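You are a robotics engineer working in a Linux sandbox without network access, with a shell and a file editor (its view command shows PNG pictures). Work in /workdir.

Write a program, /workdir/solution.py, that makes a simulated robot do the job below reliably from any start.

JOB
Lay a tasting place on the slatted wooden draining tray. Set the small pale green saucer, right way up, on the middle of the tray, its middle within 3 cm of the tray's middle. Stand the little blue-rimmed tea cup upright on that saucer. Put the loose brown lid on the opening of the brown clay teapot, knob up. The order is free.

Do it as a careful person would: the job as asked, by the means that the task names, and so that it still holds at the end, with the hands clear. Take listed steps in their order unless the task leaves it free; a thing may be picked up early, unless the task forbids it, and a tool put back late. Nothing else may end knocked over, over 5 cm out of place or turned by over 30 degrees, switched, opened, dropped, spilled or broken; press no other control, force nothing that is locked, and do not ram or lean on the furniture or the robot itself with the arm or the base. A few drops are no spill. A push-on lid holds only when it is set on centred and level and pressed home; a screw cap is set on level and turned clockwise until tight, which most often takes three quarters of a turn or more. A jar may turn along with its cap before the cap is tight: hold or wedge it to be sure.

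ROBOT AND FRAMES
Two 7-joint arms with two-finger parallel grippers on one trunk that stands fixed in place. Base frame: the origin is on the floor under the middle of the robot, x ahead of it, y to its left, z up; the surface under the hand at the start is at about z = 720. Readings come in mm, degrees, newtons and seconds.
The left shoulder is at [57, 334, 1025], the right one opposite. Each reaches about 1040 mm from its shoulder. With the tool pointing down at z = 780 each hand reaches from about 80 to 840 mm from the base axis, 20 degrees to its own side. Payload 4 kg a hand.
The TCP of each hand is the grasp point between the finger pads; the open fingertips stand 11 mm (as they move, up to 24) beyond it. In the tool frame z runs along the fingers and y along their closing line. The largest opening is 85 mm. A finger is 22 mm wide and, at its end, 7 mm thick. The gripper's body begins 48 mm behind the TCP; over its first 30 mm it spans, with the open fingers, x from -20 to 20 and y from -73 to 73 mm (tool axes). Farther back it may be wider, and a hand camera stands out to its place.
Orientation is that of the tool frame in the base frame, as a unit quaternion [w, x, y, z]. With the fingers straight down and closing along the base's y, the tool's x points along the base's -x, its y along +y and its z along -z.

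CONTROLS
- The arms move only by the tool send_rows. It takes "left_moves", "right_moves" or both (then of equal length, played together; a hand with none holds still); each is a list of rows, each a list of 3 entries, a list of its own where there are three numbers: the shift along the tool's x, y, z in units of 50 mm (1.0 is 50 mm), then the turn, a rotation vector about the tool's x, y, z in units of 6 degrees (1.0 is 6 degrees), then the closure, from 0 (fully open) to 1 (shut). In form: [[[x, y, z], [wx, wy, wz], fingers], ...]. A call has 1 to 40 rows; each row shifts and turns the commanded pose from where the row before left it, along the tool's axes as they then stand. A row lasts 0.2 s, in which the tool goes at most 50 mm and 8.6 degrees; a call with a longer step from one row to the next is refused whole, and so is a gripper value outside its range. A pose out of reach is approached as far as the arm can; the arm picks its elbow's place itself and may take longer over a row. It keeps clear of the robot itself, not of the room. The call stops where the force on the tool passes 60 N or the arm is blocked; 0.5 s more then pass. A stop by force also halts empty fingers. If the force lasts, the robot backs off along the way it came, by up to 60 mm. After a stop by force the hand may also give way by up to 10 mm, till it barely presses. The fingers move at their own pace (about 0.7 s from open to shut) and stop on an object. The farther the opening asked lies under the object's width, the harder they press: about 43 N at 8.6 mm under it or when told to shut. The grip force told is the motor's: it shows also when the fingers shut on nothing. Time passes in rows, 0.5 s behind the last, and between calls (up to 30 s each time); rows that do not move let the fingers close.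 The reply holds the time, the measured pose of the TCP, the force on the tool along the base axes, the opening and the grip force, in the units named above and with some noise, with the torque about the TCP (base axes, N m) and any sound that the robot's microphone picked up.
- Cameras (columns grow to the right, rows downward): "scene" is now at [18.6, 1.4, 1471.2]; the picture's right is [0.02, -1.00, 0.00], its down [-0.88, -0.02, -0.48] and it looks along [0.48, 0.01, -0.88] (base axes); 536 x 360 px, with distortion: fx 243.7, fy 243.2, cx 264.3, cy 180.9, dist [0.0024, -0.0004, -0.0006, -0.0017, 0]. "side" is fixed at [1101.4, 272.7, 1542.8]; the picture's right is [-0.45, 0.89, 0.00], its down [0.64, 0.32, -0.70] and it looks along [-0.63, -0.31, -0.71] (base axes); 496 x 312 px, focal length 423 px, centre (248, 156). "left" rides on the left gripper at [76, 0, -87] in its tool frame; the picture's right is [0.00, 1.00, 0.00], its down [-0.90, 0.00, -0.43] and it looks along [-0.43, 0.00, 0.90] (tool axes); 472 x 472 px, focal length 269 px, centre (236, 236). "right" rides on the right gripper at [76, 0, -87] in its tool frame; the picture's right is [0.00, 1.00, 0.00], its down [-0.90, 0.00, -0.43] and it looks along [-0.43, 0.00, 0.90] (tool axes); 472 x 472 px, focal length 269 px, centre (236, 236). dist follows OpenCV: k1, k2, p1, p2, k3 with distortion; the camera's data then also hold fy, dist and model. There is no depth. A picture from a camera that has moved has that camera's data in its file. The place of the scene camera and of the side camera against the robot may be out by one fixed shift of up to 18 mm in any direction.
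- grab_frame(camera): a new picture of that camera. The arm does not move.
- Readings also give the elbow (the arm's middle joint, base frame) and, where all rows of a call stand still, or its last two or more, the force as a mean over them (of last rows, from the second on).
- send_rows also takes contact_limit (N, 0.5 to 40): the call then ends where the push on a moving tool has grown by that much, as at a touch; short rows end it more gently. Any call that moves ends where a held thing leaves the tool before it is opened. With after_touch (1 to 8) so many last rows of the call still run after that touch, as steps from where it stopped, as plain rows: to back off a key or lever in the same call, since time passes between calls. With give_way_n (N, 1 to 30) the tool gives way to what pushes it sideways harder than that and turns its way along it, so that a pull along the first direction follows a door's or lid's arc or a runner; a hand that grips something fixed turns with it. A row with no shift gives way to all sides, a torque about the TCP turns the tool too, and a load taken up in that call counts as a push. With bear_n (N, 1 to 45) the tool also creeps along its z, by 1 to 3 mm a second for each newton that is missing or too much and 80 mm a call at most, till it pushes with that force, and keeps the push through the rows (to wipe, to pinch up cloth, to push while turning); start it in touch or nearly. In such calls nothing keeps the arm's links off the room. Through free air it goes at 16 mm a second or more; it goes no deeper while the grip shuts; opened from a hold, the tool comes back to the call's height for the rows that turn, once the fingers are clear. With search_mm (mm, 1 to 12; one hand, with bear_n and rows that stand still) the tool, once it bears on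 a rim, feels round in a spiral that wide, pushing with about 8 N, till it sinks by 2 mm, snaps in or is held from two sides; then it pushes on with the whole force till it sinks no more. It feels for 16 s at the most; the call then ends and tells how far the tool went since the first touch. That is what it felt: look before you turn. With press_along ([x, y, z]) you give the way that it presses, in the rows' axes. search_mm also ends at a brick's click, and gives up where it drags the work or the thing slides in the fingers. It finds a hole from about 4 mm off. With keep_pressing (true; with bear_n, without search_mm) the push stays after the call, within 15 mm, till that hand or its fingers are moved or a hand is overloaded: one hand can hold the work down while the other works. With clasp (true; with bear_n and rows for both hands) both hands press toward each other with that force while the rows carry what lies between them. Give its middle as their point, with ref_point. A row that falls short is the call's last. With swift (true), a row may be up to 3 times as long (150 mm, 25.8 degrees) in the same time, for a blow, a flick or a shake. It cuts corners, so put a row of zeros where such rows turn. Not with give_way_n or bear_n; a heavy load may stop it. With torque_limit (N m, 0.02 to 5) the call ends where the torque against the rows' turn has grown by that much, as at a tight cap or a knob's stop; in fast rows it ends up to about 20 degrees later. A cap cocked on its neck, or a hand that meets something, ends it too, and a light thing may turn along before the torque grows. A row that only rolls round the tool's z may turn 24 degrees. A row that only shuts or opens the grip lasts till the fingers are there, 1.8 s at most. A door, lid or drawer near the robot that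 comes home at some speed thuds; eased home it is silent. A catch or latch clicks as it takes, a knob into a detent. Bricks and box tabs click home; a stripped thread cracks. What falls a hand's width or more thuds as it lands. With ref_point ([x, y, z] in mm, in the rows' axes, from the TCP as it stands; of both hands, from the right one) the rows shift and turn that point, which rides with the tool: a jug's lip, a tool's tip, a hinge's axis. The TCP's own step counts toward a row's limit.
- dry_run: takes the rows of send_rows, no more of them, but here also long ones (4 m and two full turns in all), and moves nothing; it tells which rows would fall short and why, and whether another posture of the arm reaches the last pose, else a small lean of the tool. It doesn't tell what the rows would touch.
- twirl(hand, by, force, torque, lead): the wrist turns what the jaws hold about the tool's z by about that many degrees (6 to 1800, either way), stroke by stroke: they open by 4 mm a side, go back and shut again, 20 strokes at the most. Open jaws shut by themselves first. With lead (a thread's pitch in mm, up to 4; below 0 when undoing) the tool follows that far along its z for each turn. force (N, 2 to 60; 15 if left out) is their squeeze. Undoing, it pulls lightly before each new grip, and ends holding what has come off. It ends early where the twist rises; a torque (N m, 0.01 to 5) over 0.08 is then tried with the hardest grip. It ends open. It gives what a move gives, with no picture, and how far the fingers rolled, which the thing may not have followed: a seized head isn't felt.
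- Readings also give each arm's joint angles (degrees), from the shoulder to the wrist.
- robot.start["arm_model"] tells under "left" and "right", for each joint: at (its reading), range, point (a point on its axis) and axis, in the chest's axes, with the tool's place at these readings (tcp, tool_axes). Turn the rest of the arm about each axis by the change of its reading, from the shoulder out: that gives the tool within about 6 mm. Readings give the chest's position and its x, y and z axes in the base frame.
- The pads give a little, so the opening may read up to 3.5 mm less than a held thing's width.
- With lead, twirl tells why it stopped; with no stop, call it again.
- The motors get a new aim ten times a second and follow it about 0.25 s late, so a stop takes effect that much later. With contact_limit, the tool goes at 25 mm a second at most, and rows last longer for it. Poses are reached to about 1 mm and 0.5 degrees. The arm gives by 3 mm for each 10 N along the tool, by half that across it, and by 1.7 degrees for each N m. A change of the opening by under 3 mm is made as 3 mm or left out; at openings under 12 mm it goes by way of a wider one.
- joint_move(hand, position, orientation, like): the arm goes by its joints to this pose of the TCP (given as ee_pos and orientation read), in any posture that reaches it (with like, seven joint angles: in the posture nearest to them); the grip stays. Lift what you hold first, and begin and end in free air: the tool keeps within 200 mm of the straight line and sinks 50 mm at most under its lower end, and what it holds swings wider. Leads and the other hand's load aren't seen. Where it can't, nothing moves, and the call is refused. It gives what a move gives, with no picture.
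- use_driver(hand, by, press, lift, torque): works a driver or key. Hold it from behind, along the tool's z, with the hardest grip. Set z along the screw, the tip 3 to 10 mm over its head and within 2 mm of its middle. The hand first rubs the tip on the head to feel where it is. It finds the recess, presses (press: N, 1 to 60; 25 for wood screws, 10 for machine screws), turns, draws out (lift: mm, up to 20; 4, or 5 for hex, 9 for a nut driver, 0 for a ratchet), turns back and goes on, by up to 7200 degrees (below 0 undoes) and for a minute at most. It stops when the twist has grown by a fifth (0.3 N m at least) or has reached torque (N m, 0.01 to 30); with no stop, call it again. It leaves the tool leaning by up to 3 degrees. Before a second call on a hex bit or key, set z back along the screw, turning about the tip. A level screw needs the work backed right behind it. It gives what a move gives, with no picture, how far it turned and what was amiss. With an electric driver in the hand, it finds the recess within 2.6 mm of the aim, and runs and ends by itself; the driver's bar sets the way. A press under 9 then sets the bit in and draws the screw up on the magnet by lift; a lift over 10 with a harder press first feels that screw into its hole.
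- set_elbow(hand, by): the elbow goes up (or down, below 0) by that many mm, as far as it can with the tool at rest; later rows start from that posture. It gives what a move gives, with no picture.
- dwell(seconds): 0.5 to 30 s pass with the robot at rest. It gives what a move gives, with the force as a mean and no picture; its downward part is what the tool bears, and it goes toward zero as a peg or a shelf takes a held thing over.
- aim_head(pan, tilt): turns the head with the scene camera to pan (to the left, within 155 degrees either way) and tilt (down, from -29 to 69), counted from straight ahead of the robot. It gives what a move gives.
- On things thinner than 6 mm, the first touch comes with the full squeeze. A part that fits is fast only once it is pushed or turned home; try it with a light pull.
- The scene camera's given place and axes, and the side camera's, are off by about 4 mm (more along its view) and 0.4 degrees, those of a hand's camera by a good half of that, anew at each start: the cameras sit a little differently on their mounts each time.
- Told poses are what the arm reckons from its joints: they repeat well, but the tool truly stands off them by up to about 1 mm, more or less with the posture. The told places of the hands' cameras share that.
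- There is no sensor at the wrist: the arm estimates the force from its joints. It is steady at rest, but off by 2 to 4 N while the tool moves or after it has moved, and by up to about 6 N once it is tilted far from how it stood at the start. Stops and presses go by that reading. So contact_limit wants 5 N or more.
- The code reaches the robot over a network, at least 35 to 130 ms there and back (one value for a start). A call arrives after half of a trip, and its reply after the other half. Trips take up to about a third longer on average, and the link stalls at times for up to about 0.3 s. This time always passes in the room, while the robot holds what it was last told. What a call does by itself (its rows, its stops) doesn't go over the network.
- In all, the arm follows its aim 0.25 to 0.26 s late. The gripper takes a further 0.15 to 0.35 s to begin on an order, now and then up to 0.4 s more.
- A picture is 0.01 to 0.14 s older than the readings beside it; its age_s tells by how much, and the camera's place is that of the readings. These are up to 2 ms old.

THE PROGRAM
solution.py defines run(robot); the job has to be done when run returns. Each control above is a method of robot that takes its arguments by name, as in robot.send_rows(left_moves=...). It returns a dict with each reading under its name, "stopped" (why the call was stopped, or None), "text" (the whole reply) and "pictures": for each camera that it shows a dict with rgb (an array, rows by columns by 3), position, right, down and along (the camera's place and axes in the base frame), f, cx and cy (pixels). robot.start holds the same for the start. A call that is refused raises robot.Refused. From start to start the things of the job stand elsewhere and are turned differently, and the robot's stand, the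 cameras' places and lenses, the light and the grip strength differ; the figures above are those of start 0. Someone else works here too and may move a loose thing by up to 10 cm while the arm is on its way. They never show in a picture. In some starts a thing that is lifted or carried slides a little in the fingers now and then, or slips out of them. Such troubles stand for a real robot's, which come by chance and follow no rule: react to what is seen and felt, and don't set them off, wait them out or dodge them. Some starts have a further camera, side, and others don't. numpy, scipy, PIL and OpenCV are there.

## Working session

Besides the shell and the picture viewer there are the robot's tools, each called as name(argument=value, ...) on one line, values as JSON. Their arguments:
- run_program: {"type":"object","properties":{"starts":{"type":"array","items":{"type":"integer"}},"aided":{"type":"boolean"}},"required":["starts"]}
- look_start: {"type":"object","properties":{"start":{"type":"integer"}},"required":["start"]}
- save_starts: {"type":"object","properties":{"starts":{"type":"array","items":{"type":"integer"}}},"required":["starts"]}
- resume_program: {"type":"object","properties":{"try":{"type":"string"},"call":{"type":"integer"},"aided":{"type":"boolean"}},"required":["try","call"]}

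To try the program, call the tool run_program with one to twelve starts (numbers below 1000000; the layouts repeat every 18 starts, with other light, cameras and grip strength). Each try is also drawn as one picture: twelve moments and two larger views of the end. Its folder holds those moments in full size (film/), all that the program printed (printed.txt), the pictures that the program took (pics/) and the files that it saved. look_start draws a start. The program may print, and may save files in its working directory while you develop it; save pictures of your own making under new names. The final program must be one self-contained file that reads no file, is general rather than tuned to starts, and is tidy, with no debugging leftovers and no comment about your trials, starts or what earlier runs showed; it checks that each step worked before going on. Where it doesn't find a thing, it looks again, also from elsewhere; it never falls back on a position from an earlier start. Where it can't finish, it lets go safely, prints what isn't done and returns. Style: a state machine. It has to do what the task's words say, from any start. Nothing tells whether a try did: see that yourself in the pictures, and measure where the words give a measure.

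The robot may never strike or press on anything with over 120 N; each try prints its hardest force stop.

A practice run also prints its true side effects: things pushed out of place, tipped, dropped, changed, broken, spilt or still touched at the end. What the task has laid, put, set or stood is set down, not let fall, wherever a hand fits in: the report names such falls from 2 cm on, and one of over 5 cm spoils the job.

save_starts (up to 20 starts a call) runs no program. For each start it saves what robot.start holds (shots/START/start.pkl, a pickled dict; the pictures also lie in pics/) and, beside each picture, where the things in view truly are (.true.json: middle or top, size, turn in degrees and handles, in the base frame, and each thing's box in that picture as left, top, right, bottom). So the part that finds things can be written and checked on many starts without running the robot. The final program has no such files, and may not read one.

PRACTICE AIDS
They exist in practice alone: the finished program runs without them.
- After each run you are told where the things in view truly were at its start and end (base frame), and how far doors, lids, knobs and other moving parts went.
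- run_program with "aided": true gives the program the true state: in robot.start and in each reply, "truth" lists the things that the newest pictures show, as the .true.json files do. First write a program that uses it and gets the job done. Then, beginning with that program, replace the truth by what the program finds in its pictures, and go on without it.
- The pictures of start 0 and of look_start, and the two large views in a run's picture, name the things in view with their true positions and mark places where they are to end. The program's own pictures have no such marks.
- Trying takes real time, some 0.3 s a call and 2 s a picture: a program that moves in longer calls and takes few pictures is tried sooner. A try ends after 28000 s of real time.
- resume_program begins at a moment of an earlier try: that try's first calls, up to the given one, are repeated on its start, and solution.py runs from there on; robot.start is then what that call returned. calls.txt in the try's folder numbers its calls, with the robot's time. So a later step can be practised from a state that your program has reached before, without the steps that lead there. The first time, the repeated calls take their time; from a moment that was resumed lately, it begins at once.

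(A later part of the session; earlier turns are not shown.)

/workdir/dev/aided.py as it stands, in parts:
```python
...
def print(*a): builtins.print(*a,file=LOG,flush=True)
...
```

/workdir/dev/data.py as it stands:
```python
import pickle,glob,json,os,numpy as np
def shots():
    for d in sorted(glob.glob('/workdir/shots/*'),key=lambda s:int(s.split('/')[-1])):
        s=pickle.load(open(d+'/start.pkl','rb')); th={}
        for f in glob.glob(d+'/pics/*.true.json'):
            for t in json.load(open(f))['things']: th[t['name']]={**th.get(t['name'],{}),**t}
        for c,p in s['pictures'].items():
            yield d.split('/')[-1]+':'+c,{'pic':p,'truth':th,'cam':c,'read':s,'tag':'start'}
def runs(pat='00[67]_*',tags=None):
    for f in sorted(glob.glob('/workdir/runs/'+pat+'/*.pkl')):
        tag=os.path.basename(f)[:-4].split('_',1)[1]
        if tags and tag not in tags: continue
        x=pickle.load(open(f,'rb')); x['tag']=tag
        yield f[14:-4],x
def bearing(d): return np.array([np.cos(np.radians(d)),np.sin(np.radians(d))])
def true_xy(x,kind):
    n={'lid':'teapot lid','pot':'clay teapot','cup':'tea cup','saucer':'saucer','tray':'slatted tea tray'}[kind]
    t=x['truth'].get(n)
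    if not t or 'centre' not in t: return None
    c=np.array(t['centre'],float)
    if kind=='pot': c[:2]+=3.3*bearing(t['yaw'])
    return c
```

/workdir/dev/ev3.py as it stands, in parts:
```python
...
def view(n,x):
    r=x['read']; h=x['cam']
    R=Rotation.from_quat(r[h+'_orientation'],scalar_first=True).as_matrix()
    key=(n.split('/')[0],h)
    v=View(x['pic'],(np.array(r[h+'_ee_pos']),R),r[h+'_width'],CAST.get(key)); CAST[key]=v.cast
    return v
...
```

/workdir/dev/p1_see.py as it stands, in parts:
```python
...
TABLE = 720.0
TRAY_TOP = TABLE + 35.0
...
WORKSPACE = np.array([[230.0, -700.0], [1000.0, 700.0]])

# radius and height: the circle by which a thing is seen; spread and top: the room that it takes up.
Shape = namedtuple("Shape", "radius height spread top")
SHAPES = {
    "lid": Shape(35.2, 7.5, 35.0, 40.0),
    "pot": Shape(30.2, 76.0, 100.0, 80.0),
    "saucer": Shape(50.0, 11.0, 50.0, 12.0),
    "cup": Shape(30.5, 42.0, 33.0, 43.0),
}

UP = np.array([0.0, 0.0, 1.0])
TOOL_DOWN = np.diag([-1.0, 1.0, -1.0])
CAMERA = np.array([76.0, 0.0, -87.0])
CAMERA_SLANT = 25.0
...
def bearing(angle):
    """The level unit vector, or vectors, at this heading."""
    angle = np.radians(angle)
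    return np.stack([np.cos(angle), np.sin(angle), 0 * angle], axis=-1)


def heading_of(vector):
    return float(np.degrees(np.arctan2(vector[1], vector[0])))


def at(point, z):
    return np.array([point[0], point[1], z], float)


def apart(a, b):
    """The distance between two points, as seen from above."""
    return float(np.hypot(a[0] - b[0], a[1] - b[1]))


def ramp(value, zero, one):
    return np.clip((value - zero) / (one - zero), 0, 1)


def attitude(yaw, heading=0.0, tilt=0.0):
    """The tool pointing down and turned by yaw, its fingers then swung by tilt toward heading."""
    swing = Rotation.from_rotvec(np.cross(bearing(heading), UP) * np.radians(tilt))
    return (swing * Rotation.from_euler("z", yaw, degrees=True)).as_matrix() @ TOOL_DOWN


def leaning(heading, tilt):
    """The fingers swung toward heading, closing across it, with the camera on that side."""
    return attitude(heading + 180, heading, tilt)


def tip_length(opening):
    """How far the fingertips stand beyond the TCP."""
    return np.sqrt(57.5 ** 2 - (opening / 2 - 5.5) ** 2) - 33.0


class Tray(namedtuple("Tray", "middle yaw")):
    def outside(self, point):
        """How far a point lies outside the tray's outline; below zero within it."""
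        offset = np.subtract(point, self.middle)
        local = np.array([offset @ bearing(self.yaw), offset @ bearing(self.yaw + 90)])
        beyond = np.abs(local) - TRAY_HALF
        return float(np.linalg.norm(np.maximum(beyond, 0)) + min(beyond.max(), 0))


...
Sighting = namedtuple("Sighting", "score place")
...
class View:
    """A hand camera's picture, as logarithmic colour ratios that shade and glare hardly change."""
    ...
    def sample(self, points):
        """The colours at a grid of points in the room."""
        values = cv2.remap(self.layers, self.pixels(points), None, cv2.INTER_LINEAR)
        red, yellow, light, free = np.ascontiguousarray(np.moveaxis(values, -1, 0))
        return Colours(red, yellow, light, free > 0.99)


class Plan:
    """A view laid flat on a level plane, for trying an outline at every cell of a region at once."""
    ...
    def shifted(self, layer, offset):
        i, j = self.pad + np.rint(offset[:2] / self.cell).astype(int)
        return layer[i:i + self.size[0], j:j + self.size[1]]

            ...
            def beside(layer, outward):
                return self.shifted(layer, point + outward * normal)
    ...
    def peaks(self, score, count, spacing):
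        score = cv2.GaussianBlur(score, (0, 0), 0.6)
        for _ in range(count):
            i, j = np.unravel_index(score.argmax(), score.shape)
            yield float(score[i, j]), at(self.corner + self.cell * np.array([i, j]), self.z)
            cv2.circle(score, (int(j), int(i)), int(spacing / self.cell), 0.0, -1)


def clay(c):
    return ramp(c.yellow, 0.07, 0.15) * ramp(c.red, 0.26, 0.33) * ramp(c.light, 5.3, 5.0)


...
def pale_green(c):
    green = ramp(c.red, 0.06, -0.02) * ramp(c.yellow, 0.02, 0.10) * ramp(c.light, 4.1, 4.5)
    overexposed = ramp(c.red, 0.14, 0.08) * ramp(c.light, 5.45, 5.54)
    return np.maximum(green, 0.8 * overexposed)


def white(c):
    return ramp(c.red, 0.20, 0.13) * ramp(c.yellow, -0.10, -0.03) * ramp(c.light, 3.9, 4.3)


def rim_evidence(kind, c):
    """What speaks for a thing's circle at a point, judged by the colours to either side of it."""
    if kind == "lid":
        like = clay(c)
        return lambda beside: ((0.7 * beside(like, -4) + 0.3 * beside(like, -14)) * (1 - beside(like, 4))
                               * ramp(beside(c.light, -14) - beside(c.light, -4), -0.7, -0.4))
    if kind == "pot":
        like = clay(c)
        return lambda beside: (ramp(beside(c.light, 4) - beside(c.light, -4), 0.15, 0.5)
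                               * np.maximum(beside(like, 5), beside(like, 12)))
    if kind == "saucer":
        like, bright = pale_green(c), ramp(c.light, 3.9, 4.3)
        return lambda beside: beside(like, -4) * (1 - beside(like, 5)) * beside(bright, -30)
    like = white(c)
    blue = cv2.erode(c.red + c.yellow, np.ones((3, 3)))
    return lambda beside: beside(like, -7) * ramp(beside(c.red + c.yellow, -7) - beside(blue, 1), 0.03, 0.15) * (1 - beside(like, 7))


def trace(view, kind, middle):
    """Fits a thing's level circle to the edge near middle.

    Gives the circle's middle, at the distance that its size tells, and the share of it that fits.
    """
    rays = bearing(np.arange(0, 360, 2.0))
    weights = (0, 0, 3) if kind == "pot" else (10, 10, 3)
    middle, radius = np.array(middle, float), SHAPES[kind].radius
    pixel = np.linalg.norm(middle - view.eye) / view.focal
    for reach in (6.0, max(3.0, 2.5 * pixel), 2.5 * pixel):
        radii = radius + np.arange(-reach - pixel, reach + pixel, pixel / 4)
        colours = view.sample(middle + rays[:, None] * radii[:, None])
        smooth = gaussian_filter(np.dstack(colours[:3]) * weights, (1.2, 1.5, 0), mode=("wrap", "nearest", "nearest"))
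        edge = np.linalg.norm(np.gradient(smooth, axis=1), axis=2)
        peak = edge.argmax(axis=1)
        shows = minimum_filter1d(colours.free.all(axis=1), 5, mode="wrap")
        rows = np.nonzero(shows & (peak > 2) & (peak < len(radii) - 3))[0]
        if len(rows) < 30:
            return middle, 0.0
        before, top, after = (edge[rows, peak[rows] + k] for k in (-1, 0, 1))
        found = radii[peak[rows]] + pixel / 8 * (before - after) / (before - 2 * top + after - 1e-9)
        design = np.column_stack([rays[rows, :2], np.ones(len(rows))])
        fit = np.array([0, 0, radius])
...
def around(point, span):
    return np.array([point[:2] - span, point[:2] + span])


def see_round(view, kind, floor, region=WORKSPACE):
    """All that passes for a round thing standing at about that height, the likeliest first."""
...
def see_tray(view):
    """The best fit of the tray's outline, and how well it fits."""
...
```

View /workdir/pics/m.png

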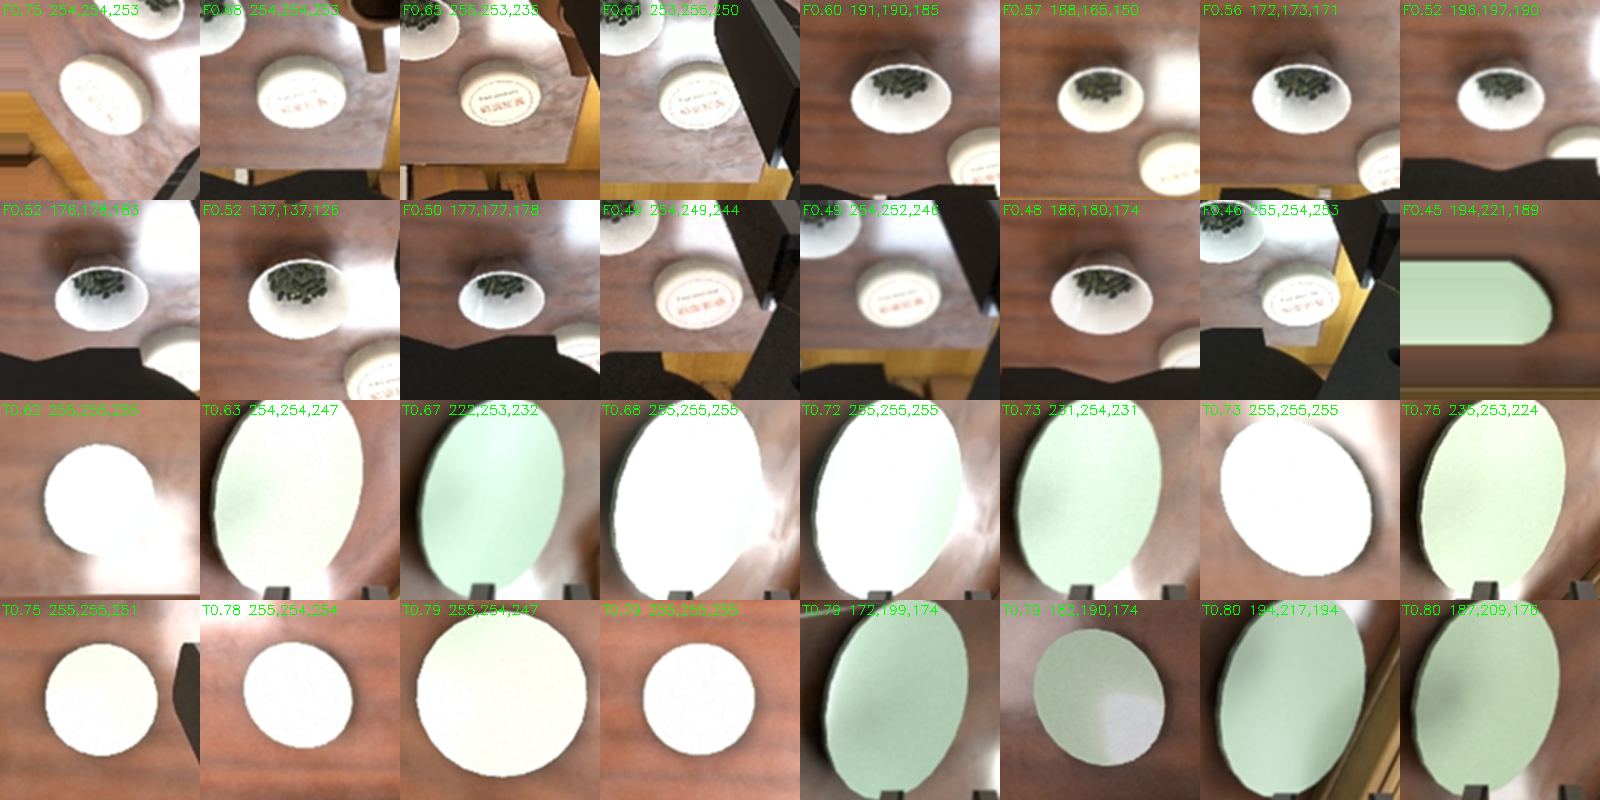

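```bash
cd /workdir; python3 - <<'E'
s=open('dev/p1_see.py').read()
s=s.replace('''# radius and height: the circle by which a thing is seen; spread and top: the room that it takes up.
Shape = namedtuple("Shape", "radius height spread top")
SHAPES = {
    "lid": Shape(35.2, 7.5, 35.0, 40.0),
    "pot": Shape(30.2, 76.0, 100.0, 80.0),
    "saucer": Shape(50.0, 11.0, 50.0, 12.0),
    "cup": Shape(30.5, 42.0, 33.0, 43.0),
}''','''# radius, height: the level circle by which a thing is seen. spread, top: the room that it takes up.
# steps: the ways in which (red, yellow, light) can change outward across that circle.
Shape = namedtuple("Shape", "radius height spread top steps")
SHAPES = {
    "lid": Shape(35.2, 7.5, 35.0, 40.0, [(-5, -9, 0), (-5, 0, 2.5), (-6, -4, -2)]),
    "pot": Shape(30.2, 76.0, 100.0, 80.0, [(0, 0, 1)]),
    "saucer": Shape(50.6, 11.0, 50.0, 12.0, [(3, 0, -1)]),
    "cup": Shape(30.5, 42.0, 33.0, 43.0, [(-1, -1, -1)]),
}''')
s=s.replace('''    weights = (0, 0, 3) if kind == "pot" else (10, 10, 3)
''','''    steps = np.transpose(SHAPES[kind].steps)
''')
s=s.replace('''        smooth = gaussian_filter(np.dstack(colours[:3]) * weights, (1.2, 1.5, 0), mode=("wrap", "nearest", "nearest"))
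        edge = np.linalg.norm(np.gradient(smooth, axis=1), axis=2)
''','''        smooth = gaussian_filter(np.dstack(colours[:3]), (1.2, 1.5, 0), mode=("wrap", "nearest", "nearest"))
        edge = (np.gradient(smooth, axis=1) @ steps).max(axis=2).clip(1e-6)
''')
s=s.replace('''        like, bright = pale_green(c), ramp(c.light, 3.9, 4.3)
        return lambda beside: beside(like, -4) * (1 - beside(like, 5)) * beside(bright, -30)
''','''        like = pale_green(c)
        leafy = (c.free & (c.light < 4.2) & (c.red + c.yellow > -0.1)).astype(np.float32)
        plain = ramp(cv2.blur(leafy, (25, 25)), 0.15, 0.05)
        return lambda beside: beside(like, -4) * (1 - beside(like, 5)) * beside(plain, -SHAPES[kind].radius)
''')
s+='''

def see_lying_cup(view, floor, region=WORKSPACE):
    """A cup on its side, by its blue wall and white mouth: the mouth's middle and the heading it faces."""
    plan = Plan(view, floor + LYING_MOUTH, region, 60, 1.5)
    c = plan.colours
    blue = ramp(c.red + c.yellow, -0.15, -0.3) * ramp(c.light, 3.0, 3.4) * c.free
    mass, wall = next(plan.peaks(plan.shifted(cv2.GaussianBlur(blue, (0, 0), 6), UP), 1, 0))
    if mass < 0.35:
        return None
    _, labels = cv2.connectedComponents((white(c) * c.free > 0.5).astype(np.uint8), connectivity=4)
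    cells = np.moveaxis(np.indices(labels.shape), 0, -1)
    points = plan.corner + plan.cell * (cells - plan.pad)
    near = labels[(np.linalg.norm(points - wall[:2], axis=-1) < 30) & (labels > 0)]
    if not near.size:
        return None
    mouth = points[labels == np.bincount(near).argmax()]
    middle = mouth.mean(axis=0)
    variances, axes = np.linalg.eigh(np.cov(mouth.T))
    if not 20 < 2 * np.sqrt(variances[1]) < 42:
        return None
    short = axes[:, 0] * np.sign(axes[:, 0] @ (middle - wall[:2]))
    return at(middle, plan.z), heading_of(short), mass, 2*np.sqrt(variances)
'''
s=s.replace('''UP = np.array''','''LYING_TILT, LYING_MOUTH = 60.0, 34.5

UP = np.array''',1)
open('dev/p1_see.py','w').write(s)
E
cat > dev/ev4.py <<'E'
import sys; sys.path.insert(0,'dev')
from ev3 import *
t0=time.time()
for n,x in runs(tags=['survey','tray','saucerdone']):
    v=view(n,x); m,t=see_tray(v); c=true_xy(x,'tray')
    print(n,'%.2f'%m,(t.middle-c)[:2],t.yaw,'true',c[:2])
print(time.time()-t0)
for n,x in runs(tags=['survey','cuplost','cupfar','cupnear','cuppre','cupdone','saucerdone','lidfar']):
    v=view(n,x); r=see_lying_cup(v,760 if x['tag']=='cupdone' else 720)
    if r or x['truth']['tea cup']['tilt']>10: print(n,r,x['truth']['tea cup']['centre'],x['truth']['tea cup']['tilt'],[ (s.score,s.place) for s in see_round(v,'cup',720)])
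E
python3 dev/ev4.py > /tmp/o4 & python3 dev/ev3.py; wait; cat /tmp/o4
```

```text
cast [[-0.08, -0.07], [-0.01, -0.01], [0.05, 0.04]]
lid 114 true pct [0.0, 0.63, 0.82, 0.88]
   low 0.00 007_start1/01_survey vis 1.00
   low 0.48 007_start2/06_lidpre vis 0.75
   low 0.49 007_start7/09_lidpre vis 0.75
   low 0.61 007_start10/06_lidpre vis 0.75
   low 0.61 007_start4/09_lidpre vis 0.75
   low 0.62 007_start5/06_lidpre vis 0.72
   low 0.63 007_start6/06_lidpre vis 0.72
   false 0.79 007_start1/01_survey [421.   36.2 699.4] true [417.  54. 740.]
   false 0.46 106:left [786.4 457.6 718.8] true [655. 183. 740.]
   false 0.46 007_start7/23_saucernear [574.5 252.9 717.9] true [587. 274. 809.]
   false 0.42 007_start7/17_saucernear [571.3 245.9 719. ] true [587. 274. 809.]
   false 0.40 6:left [795.4 437.6 724.2] true [487. 271. 740.]
   false 0.39 006_start0/02_survey [418.5 135.8 690.6] true [416. 117. 740.]
   false 0.33 007_start5/16_tray [447.4 370.  706. ] true [438. 397. 809.]
      lidfar 17 mean [ 0.1  0.8 -0.4] sd [1.7 2.2 4.2] min score 0.86
      lidnear 17 mean [-0.   0.7  0.4] sd [1.7 2.2 4.1] min score 0.87
      lidpre 16 mean [0.1 0.8 1.2] sd [1.6 2.2 4.4] min score 0.48
      start 56 mean [-0.6 -0.1  0.7] sd [3.3 3.6 5.9] min score 0.41
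      survey 16 mean [-0.3 -0.4 -1.9] sd [2.5 3.5 6.5] min score 0.00
pot 56 true pct [0.81, 0.85, 0.91, 0.94]
   low 0.81 9:left vis 1.00
   low 0.81 7:left vis 0.89
   low 0.85 101:left vis 0.97
   low 0.85 12:left vis 1.00
   low 0.86 14:left vis 1.00
   low 0.86 4:left vis 0.97
   low 0.86 117:left vis 1.00
   false 0.68 6:left [748.3 419.5 700.4] true [729.1 417.7 760. ]
   false 0.64 106:left [738.6 438.7 701.1] true [719.7 435.9 760. ]
   false 0.56 007_start5/04_lidfar [428.7 417.3 697.1] true [438.1 397.5 760. ]
   false 0.36 114:left [752.8 423.3 693.2] true [729.1 417.7 760. ]
   false 0.21 007_start10/08_potlook [429.6 276.9 706.6] true [460.2 285.2 760. ]
   false 0.20 007_start12/08_potlook [618.8 286.3 705.9] true [643.7 296.3 760. ]
   false 0.19 007_start8/08_potlook [431.  255.3 713. ] true [458.6 265.7 760. ]
      potlook 13 mean [0.6 0.7 1.4] sd [2.1 2.1 3.6] min score 0.97
      start 34 mean [ 0.2 -0.6 -0.4] sd [2.6 2.5 5.5] min score 0.00
      survey 12 mean [ 1.1  1.  -1.5] sd [2.  2.8 4.7] min score 0.90
saucer 128 true pct [0.56, 0.71, 0.84, 0.93]
   low 0.56 007_start7/23_saucernear vis 0.89
   low 0.60 007_start7/02_survey vis 1.00
   low 0.63 007_start5/18_saucernear vis 0.89
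   low 0.69 007_start2/15_tray vis 1.00
   low 0.70 007_start3/35_cupover vis 1.00
   low 0.70 007_start2/27_cupover vis 1.00
   low 0.71 007_start6/14_saucernear vis 0.89
   false 0.71 007_start3/01_survey [924.4 246.4 724.6] true [ 449. -335.  726.]
   false 0.65 106:left [796.5 265.3 739.2] true [ 480. -278.  726.]
   false 0.63 16:left [942.9 383.1 720.7] true [ 480. -278.  726.]
   false 0.60 109:left [859.3 430.5 729. ] true [ 414. -250.  726.]
   false 0.58 115:left [828.9 219.7 741.4] true [ 447. -379.  726.]
   false 0.54 8:left [815.6 267.2 743.3] true [ 450. -294.  726.]
   false 0.52 0:left [855.8 267.7 735.9] true [ 523. -409.  726.]
      cupdone 13 mean [ 0.1  0.6 -0.1] sd [2.  1.9 2.6] min score 0.83
      cupover 13 mean [ 0.4  0.6 -0.2] sd [1.8 1.8 2.8] min score 0.70
      saucerdone 12 mean [-0.4  0.9  0.4] sd [1.9 1.4 2.8] min score 0.76
      saucerfar 19 mean [-0.7 -0.   1. ] sd [2.1 1.3 2. ] min score 0.75
      saucernear 19 mean [-1.5 -1.6  2.8] sd [2.5 1.4 1.4] min score 0.56
      start 38 mean [-0.4  0.3  2.5] sd [2.6 2.  3.3] min score 0.71
      survey 13 mean [-0.7  0.9  3.8] sd [1.9 1.7 2.4] min score 0.60
      tray 6 mean [1.5 3.3 4.1] sd [2.  2.8 3.4] min score 0.51
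cup 153 true pct [0.0, 0.0, 0.68, 0.88]
   low 0.00 006_start0/33_cupdone vis 1.00
   low 0.00 007_start1/27_cupdone vis 1.00
   low 0.00 007_start10/33_cupdone vis 1.00
   low 0.00 007_start11/27_cupdone vis 1.00
   low 0.00 007_start12/27_cupdone vis 1.00
   low 0.00 007_start2/30_cupdone vis 1.00
   low 0.00 007_start3/38_cupdone vis 1.00
   false 0.34 007_start1/01_survey [ 424.7 -116.8  687. ] true [419. -85. 741.]
   false 0.32 12:right [375.8  -3.1 749. ] true [375.  17. 741.]
   false 0.28 007_start7/17_saucernear [437.3 -72.3 723.9] true [446. -55. 741.]
   false 0.28 007_start6/14_saucernear [ 483.2 -104.1  722.7] true [487. -86. 741.]
   false 0.27 007_start8/14_saucernear [483.5  67.3 723.9] true [496. 101. 741.]
   false 0.26 007_start7/23_saucernear [439.1 -69.3 723.5] true [446. -55. 741.]
   false 0.18 1:left [420.8 -68.4 732.5] true [419. -85. 741.]
      cupfar 13 mean [ 0.  -0.1  0.4] sd [1.6 2.  2.8] min score 0.83
      cupnear 13 mean [ 0.1 -0.4 -0.4] sd [1.6 2.  2.6] min score 0.80
      cuppre 13 mean [-0.2 -0.4 -0.6] sd [1.6 1.9 2.5] min score 0.80
      lidfar 11 mean [1.6 1.3 2.8] sd [2.6 4.1 6. ] min score 0.44
      saucerdone 8 mean [ 2.9 -0.1  8.2] sd [2.2 2.5 2.5] min score 0.69
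      start 48 mean [-0.2 -0.7  0.3] sd [2.7 2.4 4.4] min score 0.36
      survey 18 mean [-1.2  1.8  3.9] sd [1.8 4.3 3.7] min score 0.35
      tray 11 mean [1.9 0.  6.9] sd [2.4 2.4 2.3] min score 0.18
006_start0/01_survey 0.36 [-187.  795.] 0 true [ 772. -100.]
006_start0/02_survey 0.43 [-17.   0.] 0 true [ 772. -100.]
006_start0/15_tray 0.87 [-2.  0.] 0 true [ 772. -100.]
006_start0/24_saucerdone 0.89 [-2.  0.] 0 true [ 772. -100.]
007_start1/01_survey 0.48 [-4.  5.] 0 true [639. -50.]
007_start1/02_survey 0.54 [-9.  0.] 0 true [639. -50.]
007_start1/12_tray 0.89 [-4.  5.] 0 true [639. -50.]
007_start1/19_saucerdone 0.89 [-4.  5.] 0 true [639. -50.]
007_start10/01_survey 0.36 [-169.  795.] 0 true [ 754. -100.]
007_start10/02_survey 0.44 [-9.  0.] 0 true [ 754. -100.]
007_start10/12_tray 0.89 [6. 0.] 0 true [ 754. -100.]
007_start10/18_tray 0.89 [6. 0.] 0 true [ 754. -100.]
007_start10/25_saucerdone 0.89 [6. 0.] 0 true [ 754. -100.]
007_start11/01_survey 0.43 [70. 89.] -90 true [700. -29.]
007_start11/02_survey 0.49 [ 65. -81.] -90 true [700. -29.]
007_start11/12_tray 0.88 [ 0. -1.] 0 true [700. -29.]
007_start11/19_saucerdone 0.88 [ 0. -1.] 0 true [700. -29.]
007_start12/01_survey 0.39 [70. 89.] -90 true [700. -84.]
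007_start12/02_survey 0.48 [-10.  -1.] 0 true [700. -84.]
007_start12/12_tray 0.89 [ 0. -1.] 0 true [700. -84.]
007_start12/19_saucerdone 0.89 [ 0. -1.] 0 true [700. -84.]
007_start2/01_survey 0.39 [-561.  400.] 0 true [826. -50.]
007_start2/02_survey 0.36 [ 59. -80.] -90 true [826. -50.]
007_start2/15_tray 0.89 [-1.  0.] 0 true [826. -50.]
007_start2/22_saucerdone 0.89 [-1.  0.] 0 true [826. -50.]
007_start3/01_survey 0.31 [-10.  11.] 0 true [ 700. -231.]
007_start3/02_survey 0.58 [-5.  1.] 0 true [ 700. -231.]
007_start3/12_tray 0.58 [-5. -4.] 0 true [ 700. -231.]
007_start3/19_tray 0.87 [-5.  1.] 0 true [ 700. -231.]
007_start3/25_tray 0.87 [-5. -4.] 0 true [ 700. -231.]
007_start4/01_survey 0.36 [-161.  795.] 0 true [ 746. -100.]
007_start4/02_survey 0.45 [ 64. -80.] -90 true [ 746. -100.]
007_start4/15_tray 0.88 [-1.  0.] 0 true [ 746. -100.]
007_start4/22_saucerdone 0.88 [-1.  0.] 0 true [ 746. -100.]
007_start5/01_survey 0.45 [70. 84.] -90 true [700.   6.]
007_start5/02_survey 0.47 [ 65. -86.] -90 true [700.   6.]
007_start5/12_tray 0.88 [ 0. -1.] 0 true [700.   6.]
007_start5/16_tray 0.87 [ 0. -1.] 0 true [700.   6.]
007_start5/23_saucerdone 0.87 [ 0. -1.] 0 true [700.   6.]
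007_start6/01_survey 0.39 [-527.  405.] 0 true [787. -50.]
007_start6/02_survey 0.41 [ 58. -80.] -90 true [787. -50.]
007_start6/12_tray 0.87 [-2.  0.] 0 true [787. -50.]
007_start6/19_saucerdone 0.87 [-2.  0.] 0 true [787. -50.]
007_start7/01_survey 0.36 [-237.  805.] 0 true [ 742. -150.]
007_start7/02_survey 0.66 [-12.   0.] 0 true [ 742. -150.]
007_start7/15_tray 0.88 [-2.  5.] 0 true [ 742. -150.]
007_start7/21_tray 0.89 [-2.  0.] 0 true [ 742. -150.]
007_start7/28_saucerdone 0.89 [-2.  0.] 0 true [ 742. -150.]
007_start8/01_survey 0.36 [66. 95.] -90 true [ 739. -100.]
007_start8/02_survey 0.45 [ 66. -75.] -90 true [ 739. -100.]
007_start8/12_tray 0.87 [-4.  0.] 0 true [ 739. -100.]
007_start8/18_tray 0.87 [-4.  0.] 0 true [ 739. -100.]
007_start8/25_saucerdone 0.87 [-4.  5.] 0 true [ 739. -100.]Traceback (most recent call last):
  File "/workdir/dev/ev4.py", line 6, in <module>
    print(n,'%.2f'%m,(t.middle-c)[:2],t.yaw,'true',c[:2])
                      ~~~~~~~~^~
TypeError: unsupported operand type(s) for -: 'float' and 'NoneType'
```

```bash
cd /workdir; python3 - <<'E'
s=open('dev/p1_see.py').read()
s=s.replace('''    like = white(c)
    blue = cv2.erode(c.red + c.yellow, np.ones((3, 3)))
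    return lambda beside: beside(like, -7) * ramp(beside(c.red + c.yellow, -7) - beside(blue, 1), 0.03, 0.15) * (1 - beside(like, 7))
''','''    like, warmth = white(c), c.red + c.yellow
    ring = cv2.erode(warmth, np.ones((3, 3)))
    return lambda beside: (beside(like, -7) * ramp(beside(warmth, -7) - beside(ring, 1), 0.03, 0.15)
                           * ramp(beside(warmth, 8) - beside(ring, 1), 0.0, 0.1))
''')
s=s.replace("plain = ramp(cv2.blur(leafy, (25, 25)), 0.15, 0.05)","plain = ramp(cv2.blur(leafy, (33, 33)), 0.12, 0.04)")
s=s.replace("    return at(middle, plan.z), heading_of(short), mass, 2*np.sqrt(variances)\n","    return at(middle, plan.z), heading_of(short)\n")
s+='''

def mouth_is_covered(view, pot):
    """Whether the pot's opening shows clay all over, with no dark gap."""
    rays = bearing(np.arange(0, 360, 5.0))
    c = view.sample(pot + SHAPES["pot"].height * UP + rays[:, None] * np.arange(4.0, 46.0)[:, None])
    shoulder = np.median(c.light[:, -10:])
    return c.free.mean() > 0.8 and clay(c)[c.free].mean() > 0.5 and (c.light[c.free] < shoulder - 0.7).mean() < 0.01


def bare_share(view, points):
    """How much of a patch shows the table itself, and not the floor beyond its edge."""
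    c = view.sample(points[None])
    table = (c.yellow < 0.1) & ((c.red > 0.15) | (c.light > 4.8))
    return float((table | ~c.free).mean())
'''
open('dev/p1_see.py','w').write(s)
E
cat > dev/p2_act.py <<'E'


# ---------------------------------------------------------------- moving

OPEN = 85.0
FREE_AIR = TABLE + 165.0
EASY_POSTURE = [-22.0, 2.0, 5.0, 107.0, -8.0, 57.0, 31.0]


class Setback(Exception):
    """A step did not work out."""


class Hand:
    """One arm with its gripper and camera."""

    def __init__(self, robot, readings, name):
        self.robot, self.readings, self.name = robot, readings, name
        self.side = 1 if name == "left" else -1
        self.shoulder = np.array([57.0, 334.0 * self.side, 1025.0])
        self.rest = (np.array([420.0, 470.0 * self.side, 1040.0]), leaning(0, 15))
        self.opening = OPEN
        self.cast = None

    @property
    def pos(self):
        return np.array(self.readings[self.name + "_ee_pos"], float)

    @property
    def rot(self):
        w, x, y, z = self.readings[self.name + "_orientation"]
        return Rotation.from_quat([x, y, z, w]).as_matrix()

    @property
    def width(self):
        return self.readings[self.name + "_width"]

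    def is_at(self, pose):
        turn = Rotation.from_matrix(self.rot.T @ pose[1]).magnitude()
        return np.linalg.norm(self.pos - pose[0]) < 5 and turn < np.radians(3)

    def swing_and_yaw(self, rot):
        """Splits a rotation into a swing and a yaw, the yaw unwound as this wrist can turn."""
        axis = np.cross(-UP, rot[:, 2])
        sine = np.linalg.norm(axis)
        swing = axis * (np.arctan2(sine, -rot[2, 2]) / sine if sine > 1e-9 else 1.0)
        yaw = heading_of((Rotation.from_rotvec(-swing).as_matrix() @ rot @ TOOL_DOWN)[:, 0])
        middle = 150 * self.side
        return swing, (yaw - middle + 180) % 360 - 180 + middle

    def waypoints(self, poses, step, turn):
        points = []
        for (start, rot0), (end, rot1) in zip([(self.pos, self.rot), *poses], poses):
            (swing0, yaw0), (swing1, yaw1) = self.swing_and_yaw(rot0), self.swing_and_yaw(rot1)
            angle = np.hypot(np.degrees(np.linalg.norm(swing1 - swing0)), yaw1 - yaw0)
            count = int(np.ceil(max(np.linalg.norm(end - start) / step, angle / turn, 1)))
            for share in np.arange(1, count + 1) / count:
                swing = Rotation.from_rotvec(swing0 + share * (swing1 - swing0)).as_matrix()
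                points.append((start + share * (end - start), swing @ attitude(yaw0 + share * (yaw1 - yaw0))))
        return points

    def moves(self, points):
        """The rows that lead through these poses, as an argument for send_rows or dry_run."""
        rows = []
        for (start, rot0), (end, rot1) in zip([(self.pos, self.rot), *points], points):
            shift = rot0.T @ (end - start) / 50
            turn = np.degrees(Rotation.from_matrix(rot0.T @ rot1).as_rotvec()) / 6
            rows.append([shift.tolist(), turn.tolist(), 1 - self.opening / OPEN])
        return {self.name + "_moves": rows}

    def go(self, *poses, step=40.0, turn=7.0, **limits):
        """Moves through the poses, and tells whether the hand got to the last."""
        points = self.waypoints(poses, step, turn)
        for first in range(0, len(points), 40):
            part = points[first:first + 40]
            self.readings.update(self.robot.send_rows(**self.moves(part), **limits))
            if self.readings["stopped"] or not self.is_at(part[-1]):
                return False
        return True

    def move(self, *poses, **options):
        if not self.go(*poses, **options):
            raise Setback(self.readings["stopped"] or f"the {self.name} hand cannot reach that far")

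    def touch(self, pose):
        """Feels its way toward a pose, and tells whether it met something on the way."""
        if self.go(pose, step=2.0, contact_limit=6):
            return False
        if "force" not in (self.readings["stopped"] or ""):
            raise Setback(self.readings["stopped"] or f"the {self.name} hand cannot reach that far")
        return True

    def grip(self, opening):
        self.opening = opening
        self.readings.update(self.robot.send_rows(**self.moves([(self.pos, self.rot)] * 2)))

    def raised(self, z):
        return at(self.pos, max(self.pos[2], z)), self.rot

    def unwind(self):
        """Goes to the resting pose by the joints, so that the arm is in an easy posture again."""
        self.go(self.raised(FREE_AIR + 60), step=25)
        x, y, z, w = Rotation.from_matrix(self.rest[1]).as_quat().tolist()
        self.readings.update(self.robot.joint_move(
            hand=self.name, position=self.rest[0].tolist(), orientation=[w, x, y, z], like=EASY_POSTURE))

    def fly(self, pose):
        """Takes the empty hand to a pose by way of free air."""
        over = (at(pose[0], max(pose[0][2], FREE_AIR)), pose[1])
        if not self.go(self.raised(FREE_AIR), over, pose):
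            self.unwind()
            self.move(over, pose)

    def park(self):
        if not self.is_at(self.rest):
            self.fly(self.rest)

    def strain(self, pose):
        """Zero where the wrist is at an easy distance from the shoulder, about one at the limits."""
        reach = np.linalg.norm(pose[0] - 309.5 * pose[1][:, 2] - self.shoulder)
        return max(0, 400 - reach) / 110 + max(0, reach - 660) / 55

    def can_reach(self, *poses):
        try:
            return "fall short" not in self.robot.dry_run(**self.moves(self.waypoints(poses, 150, 30)[:40]))["text"]
        except self.robot.Refused:
            return False

    def view(self):
        picture = self.robot.grab_frame(camera=self.name)["pictures"][self.name]
        view = View(picture, (self.pos, self.rot), min(self.width, OPEN), self.cast)
        self.cast = view.cast
        return view


class Grasp(namedtuple("Grasp", "hand roll tilt tcp")):
    """A way to hold a thing. tcp leads from the thing's place to the TCP when the heading is zero."""

    def pose(self, place, heading, back=0.0, up=0.0):
        ahead, left = bearing(heading), bearing(heading + 90)
        tcp = place + (self.tcp[0] - back) * ahead + self.tcp[1] * left + (self.tcp[2] + up) * UP
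        return tcp, attitude(heading + self.roll, heading, self.tilt)

    def as_held(self, place, heading):
        """The same grasp, for a thing that is at this place with the hand as it now stands."""
        offset = self.hand.pos - place
        return self._replace(tcp=np.array([offset @ bearing(heading), offset @ bearing(heading + 90), offset[2]]))


def lid_grasps(hand):
    """By the knob, with the fingertips just clear of the dome."""
    for tilt in (0, 12, 24):
        past_knob = (9 - 11 * np.sin(np.radians(tilt))) / np.cos(np.radians(tilt))
        yield tilt / 40, Grasp(hand, 180, tilt, 35 * UP - (tip_length(18) - past_knob) * leaning(0, tilt)[:, 2])


def cup_grasps(hand):
    """Across the rim."""
    for tilt in (25, 15, 35):
        yield abs(tilt - 25) / 50, Grasp(hand, 180, tilt, 40 * UP)


def saucer_grasps(hand):
    """By the rim, one finger over it and one under it; the lower fingertip is put at the place given."""
    for roll in (-90, 90):
        rot = attitude(roll, 0, SCOOP_TILT)
        lower_tip = np.array([0, -np.sign(rot[2, 1]) * (SCOOP_OPENING / 2 + 7), tip_length(SCOOP_OPENING)])
        yield 0.1 * (roll * hand.side < 0), Grasp(hand, roll, SCOOP_TILT, -rot @ lower_tip)


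SCOOP_TILT, SCOOP_OPENING = 50.0, 20.0
SCOOP_START, SCOOP_END, SCOOP_DEEPER, SCOOP_HELD = 65.0, 42.0, 18.0, 40.0
LID_SEAT, CUP_SEAT = 69.0, 4.5

# opening: of the fingers as they come; widths: what they read when they hold the thing;
# back, up: from where the hand looks at the thing and at its goal; sag: how far the held thing hangs down.
Handling = namedtuple("Handling", "grasps opening widths back up sag")
HANDLING = {
    "lid": Handling(lid_grasps, 45.0, (14, 25), 65.0, 38.0, 0.0),
    "saucer": Handling(saucer_grasps, SCOOP_OPENING, (2.5, 15), SCOOP_HELD, 65.0, 45.0),
    "cup": Handling(cup_grasps, OPEN, (50, 72), 70.0, 28.0, 0.0),
}


def gripper_balls(opening):
    """Balls (x, y, z, radius) in the tool frame that cover the gripper and its camera."""
    fingers = [(0, side * y, z, radius) for side in (-1, 1) for y, z, radius in
               ((opening / 2 + 3, tip_length(opening) - 10, 12), (opening / 2 + 10, -20, 16), (50, -60, 25))]
    return np.array([*fingers, (0, 0, -110, 50), (0, 0, -190, 55), (*CAMERA, 35)])


# ---------------------------------------------------------------- the job

class State(Enum):
    SURVEY = auto()
    DECIDE = auto()
    PICK_LID = auto()
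    SEAT_LID = auto()
    PICK_SAUCER = auto()
    LAY_SAUCER = auto()
    PICK_CUP = auto()
    RIGHT_CUP = auto()
    STAND_CUP = auto()
    RECOVER = auto()
    REVIEW = auto()
    FINISH = auto()
    END = auto()


Step = namedtuple("Step", "first_state aim")
STEPS = {
    "lid": Step(State.PICK_LID, "the lid on the teapot"),
    "saucer": Step(State.PICK_SAUCER, "the saucer on the middle of the tray"),
    "cup": Step(State.PICK_CUP, "the cup on the saucer"),
}
MOST_TRIES = 8
SURE = 0.4
SAUCER_SLACK, CUP_SLACK = 20.0, 9.0

# Where the camera stands to look over the table, in two rounds.
STATIONS = [[(600, -100), (400, -250), (400, 250)],
            [(620, 300), (460, 470), (360, 30), (460, -470), (660, -300)]]

Load = namedtuple("Load", "kind grasp origin heading goal_heading")


class Job:
    def __init__(self, robot):
        self.robot = robot
        readings = dict(robot.start)
        self.left, self.right = Hand(robot, readings, "left"), Hand(robot, readings, "right")
        self.hand = self.right
        self.tray = None
        self.where = {}
        self.cup_mouth = None
        self.load = None
        self.lid_in_hand = None
        self.awkward = []
        self.done = set()
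        self.tries = Counter()

    def run(self):
        state = State.SURVEY
        while state is not State.END:
            try:
                state = getattr(self, state.name.lower())()
            except (Setback, self.robot.Refused) as setback:
                print(f"{state.name}: {setback}")
                state = {State.RECOVER: State.DECIDE, State.REVIEW: State.FINISH,
                         State.FINISH: State.END}.get(state, State.RECOVER)
        for kind, step in STEPS.items():
            if kind not in self.done:
                print(f"Not done: {step.aim}.")

    # ---- looking

    def use(self, hand):
        """Makes room for this hand to work."""
        (self.left if hand is self.right else self.right).park()
        self.hand = hand
        return hand

    def look_down(self, spot, z):
        """A view from height z, straight above the spot as far as an arm reaches."""
        options = []
        for hand in (self.left, self.right):
            for heading in range(-60, 61, 30):
                for back in (0, 60, 120):
                    rot = leaning(heading, CAMERA_SLANT)
                    pose = (at(spot, z) - back * bearing(heading) - rot @ CAMERA, rot)
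                    cost = (hand.strain(pose) + abs(heading) / 60 + back / 60
                            - 0.2 * np.sign(spot[1] * hand.side) - 0.1 * (hand is self.hand))
                    options.append((cost, hand, pose))
        _, hand, pose = min(options, key=lambda option: option[0])
        self.use(hand).opening = OPEN
        hand.fly(pose)
        return hand.view()

    def floor_at(self, point):
        return TRAY_TOP if self.tray and self.tray.outside(point) < 0 else TABLE

    def spot(self, kind, views, region=WORKSPACE, ruled_out=()):
        """Notes where a thing stands if one of the views shows it, the nearer things coming first."""
        best = Sighting(0.0, None)
        for view in views:
            for floor in (TABLE, TRAY_TOP):
                for score, place in see_round(view, kind, floor, region):
                    is_pot = kind == "lid" and apart(place, self.where.get("pot", UP)) < 75
                    if (score < SURE or is_pot or floor != self.floor_at(place)
                            or any(apart(place, other) < 40 for other in ruled_out)):
                        continue
                    score *= ramp(place[0], 1100, 650)
                    if score > best.score:
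                        best = Sighting(score, at(place, floor))
        if kind == "cup":
            lying = self.lying_cup(views, region)
            self.cup_mouth = lying if best.score < 0.6 else None
            if self.cup_mouth:
                best = Sighting(1.0, at(lying[0], self.floor_at(lying[0])))
        if best.score:
            self.where[kind] = best.place
        return best.score > 0

    def lying_cup(self, views, region):
        for view in views:
            for floor in (TABLE, TRAY_TOP):
                mouth = see_lying_cup(view, floor, region)
                if mouth and floor == self.floor_at(mouth[0]):
                    return mouth
        return None

    def search(self, kinds, ruled_out=()):
        """Looks over the table, from more and more stations, till all these things have shown."""
        for stations in STATIONS:
            views = [self.look_down(station, TABLE + 430) for station in stations]
            if not self.tray:
                score, tray = max(map(see_tray, views), key=lambda fit: fit[0])
                self.tray = tray if score > 0.55 else None
            kinds = [kind for kind in kinds if not self.spot(kind, views, ruled_out=ruled_out)]
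            if self.tray and not kinds:
                return

    def locate(self, kind):
        """Finds a thing from above, where it was last seen or else by a search; gives that view."""
        ruled_out = []
        for _ in range(3):
            if kind not in self.where:
                self.search([kind], ruled_out)
            if kind not in self.where:
                break
            for _ in range(2):
                last = self.where.pop(kind)
                view = self.look_down(last, last[2] + 300)
                if not self.spot(kind, [view], around(last, 220)):
                    break
                if apart(self.where[kind], last) < 40:
                    return view
            ruled_out.append(last)
        raise Setback(f"the {kind} is not to be seen")

    def locate_tray(self):
        """Finds the tray with all of it in view; gives that view."""
        for _ in range(3):
            if not self.tray:
                self.search([])
            if not self.tray:
                break
            last = self.tray.middle
            view = self.look_down(last - [125, 0, 0], TRAY_TOP + 390)
            score, tray = see_tray(view)
            self.tray = tray if score > 0.55 else None
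            if self.tray and apart(tray.middle, last) < 40:
                return view
        raise Setback("the tray is not to be seen")

    def measure(self, view, kind, expected, within):
        """The place of a thing that should show near the expected one."""
        for score, place in see_round(view, kind, expected[2], around(expected, within + 10)):
            if score > 0.2 and apart(place, expected) < within:
                return place
        raise Setback(f"the {kind} is not where it was")

    # ---- planning

    def crowding(self, pose, opening, ignored):
        """Zero where the gripper has room at this pose, one or more where it would touch something."""
        gaps = [np.inf]
        for *offset, radius in gripper_balls(opening):
            ball = pose[0] + pose[1] @ offset
            things = [(apart(ball, place) - SHAPES[kind].spread, place[2] + SHAPES[kind].top)
                      for kind, place in self.where.items() if kind not in ignored]
            if self.tray and self.floor_at(pose[0]) == TABLE:
                things.append((self.tray.outside(ball), TRAY_TOP))
            gaps += [np.hypot(max(aside, 0), max(ball[2] - top, 0)) - radius for aside, top in things]
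        return max(0, 25 - min(gaps)) / 20

    def headings(self, kind, grasp, place, ignored, back=0.0):
        """The headings at which the hand might hold the thing at this place, each with its cost."""
        hand = grasp.hand
        direct = heading_of(place - hand.shoulder)
        for turn in range(-120, 121, 15):
            low, high = grasp.pose(place, direct + turn, back), grasp.pose(place, direct + turn, back, 90)
            cost = (max(hand.strain(low), hand.strain(high)) + abs(turn) / 150
                    + self.crowding(low, HANDLING[kind].opening, ignored))
            yield cost, direct + turn

    def choose_load(self, kind, goal, ignored, back=0.0, drawback=lambda heading: 0.0):
        """The easiest hand, grasp and headings with which the thing can be taken to its goal."""
        place, options = self.where[kind], []
        for hand in (self.left, self.right):
            for grasp_cost, grasp in HANDLING[kind].grasps(hand):
                goal_cost, goal_heading = min(self.headings(kind, grasp, goal, ignored, back))
                for cost, heading in self.headings(kind, grasp, place, [kind], back):
                    cost += grasp_cost + goal_cost + drawback(heading) + 0.15 * (hand is not self.hand)
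                    options.append((cost, Load(kind, grasp, place, heading, goal_heading)))
        for _, load in sorted(options, key=lambda option: option[0])[:30]:
            hand, pose = self.use(load.grasp.hand), load.grasp.pose
            if hand.can_reach(pose(place, load.heading, back, 130), pose(place, load.heading, back),
                              pose(place, load.heading, back, 110), pose(goal, load.goal_heading, back, 70),
                              pose(goal, load.goal_heading, back)):
                return load
        raise Setback(f"no hand can take the {kind} to its goal")

    # ---- handling

    def holds(self, kind):
        least, most = HANDLING[kind].widths
        return self.hand.opening == 0 and least < self.hand.width < most

    def check_hold(self, kind):
        if not self.holds(kind):
            raise Setback(f"the {kind} is not in the fingers")

    def take_from_above(self, load):
        """Looks from a step away, brings the fingers round the thing, looks again and grips it."""
        kind, grasp, heading = load.kind, load.grasp, load.heading
        hand, handling = grasp.hand, HANDLING[load.kind]
        hand.opening = OPEN
        hand.fly(grasp.pose(load.origin, heading, handling.back, 65))
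        place = at(self.measure(hand.view(), kind, load.origin, 25), load.origin[2])
        hand.opening = handling.opening
        hand.move(grasp.pose(place, heading, up=50), step=15)
        hand.move(grasp.pose(place, heading), step=5, contact_limit=10)
        self.measure(hand.view(), kind, place, 7)
        hand.grip(0)
        self.check_hold(kind)
        self.load = load._replace(grasp=grasp.as_held(place, heading), origin=place)

    def carry(self, start, end, heading):
        """Takes the load from place to place, hanging just above all that is in the way."""
        kind, grasp = self.load.kind, self.load.grasp
        start_heading = grasp.hand.swing_and_yaw(grasp.hand.rot)[1] - grasp.roll
        turn = (heading - start_heading + 180) % 360 - 180
        poses = []
        for share in np.linspace(0, 1, 2 + int(apart(start, end) / 25)):
            point = start + share * (end - start)
            tops = [place[2] + SHAPES[other].top for other, place in self.where.items()
                    if other != kind and apart(point, place) < SHAPES[other].spread + 90]
            z = max([TABLE + 50, *(top + 15 for top in tops)]) + HANDLING[kind].sag
            poses.append(grasp.pose(at(point, z), start_heading + share * turn))
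        poses = [(tcp + offset, rot) for (tcp, rot) in poses for offset in [0 * UP]]
        grasp.hand.move(poses[0], step=10)
        grasp.hand.move(*poses[1:], grasp.pose(end, heading), step=30, turn=6)
        self.check_hold(kind)
E
```

```text
(no output)
```

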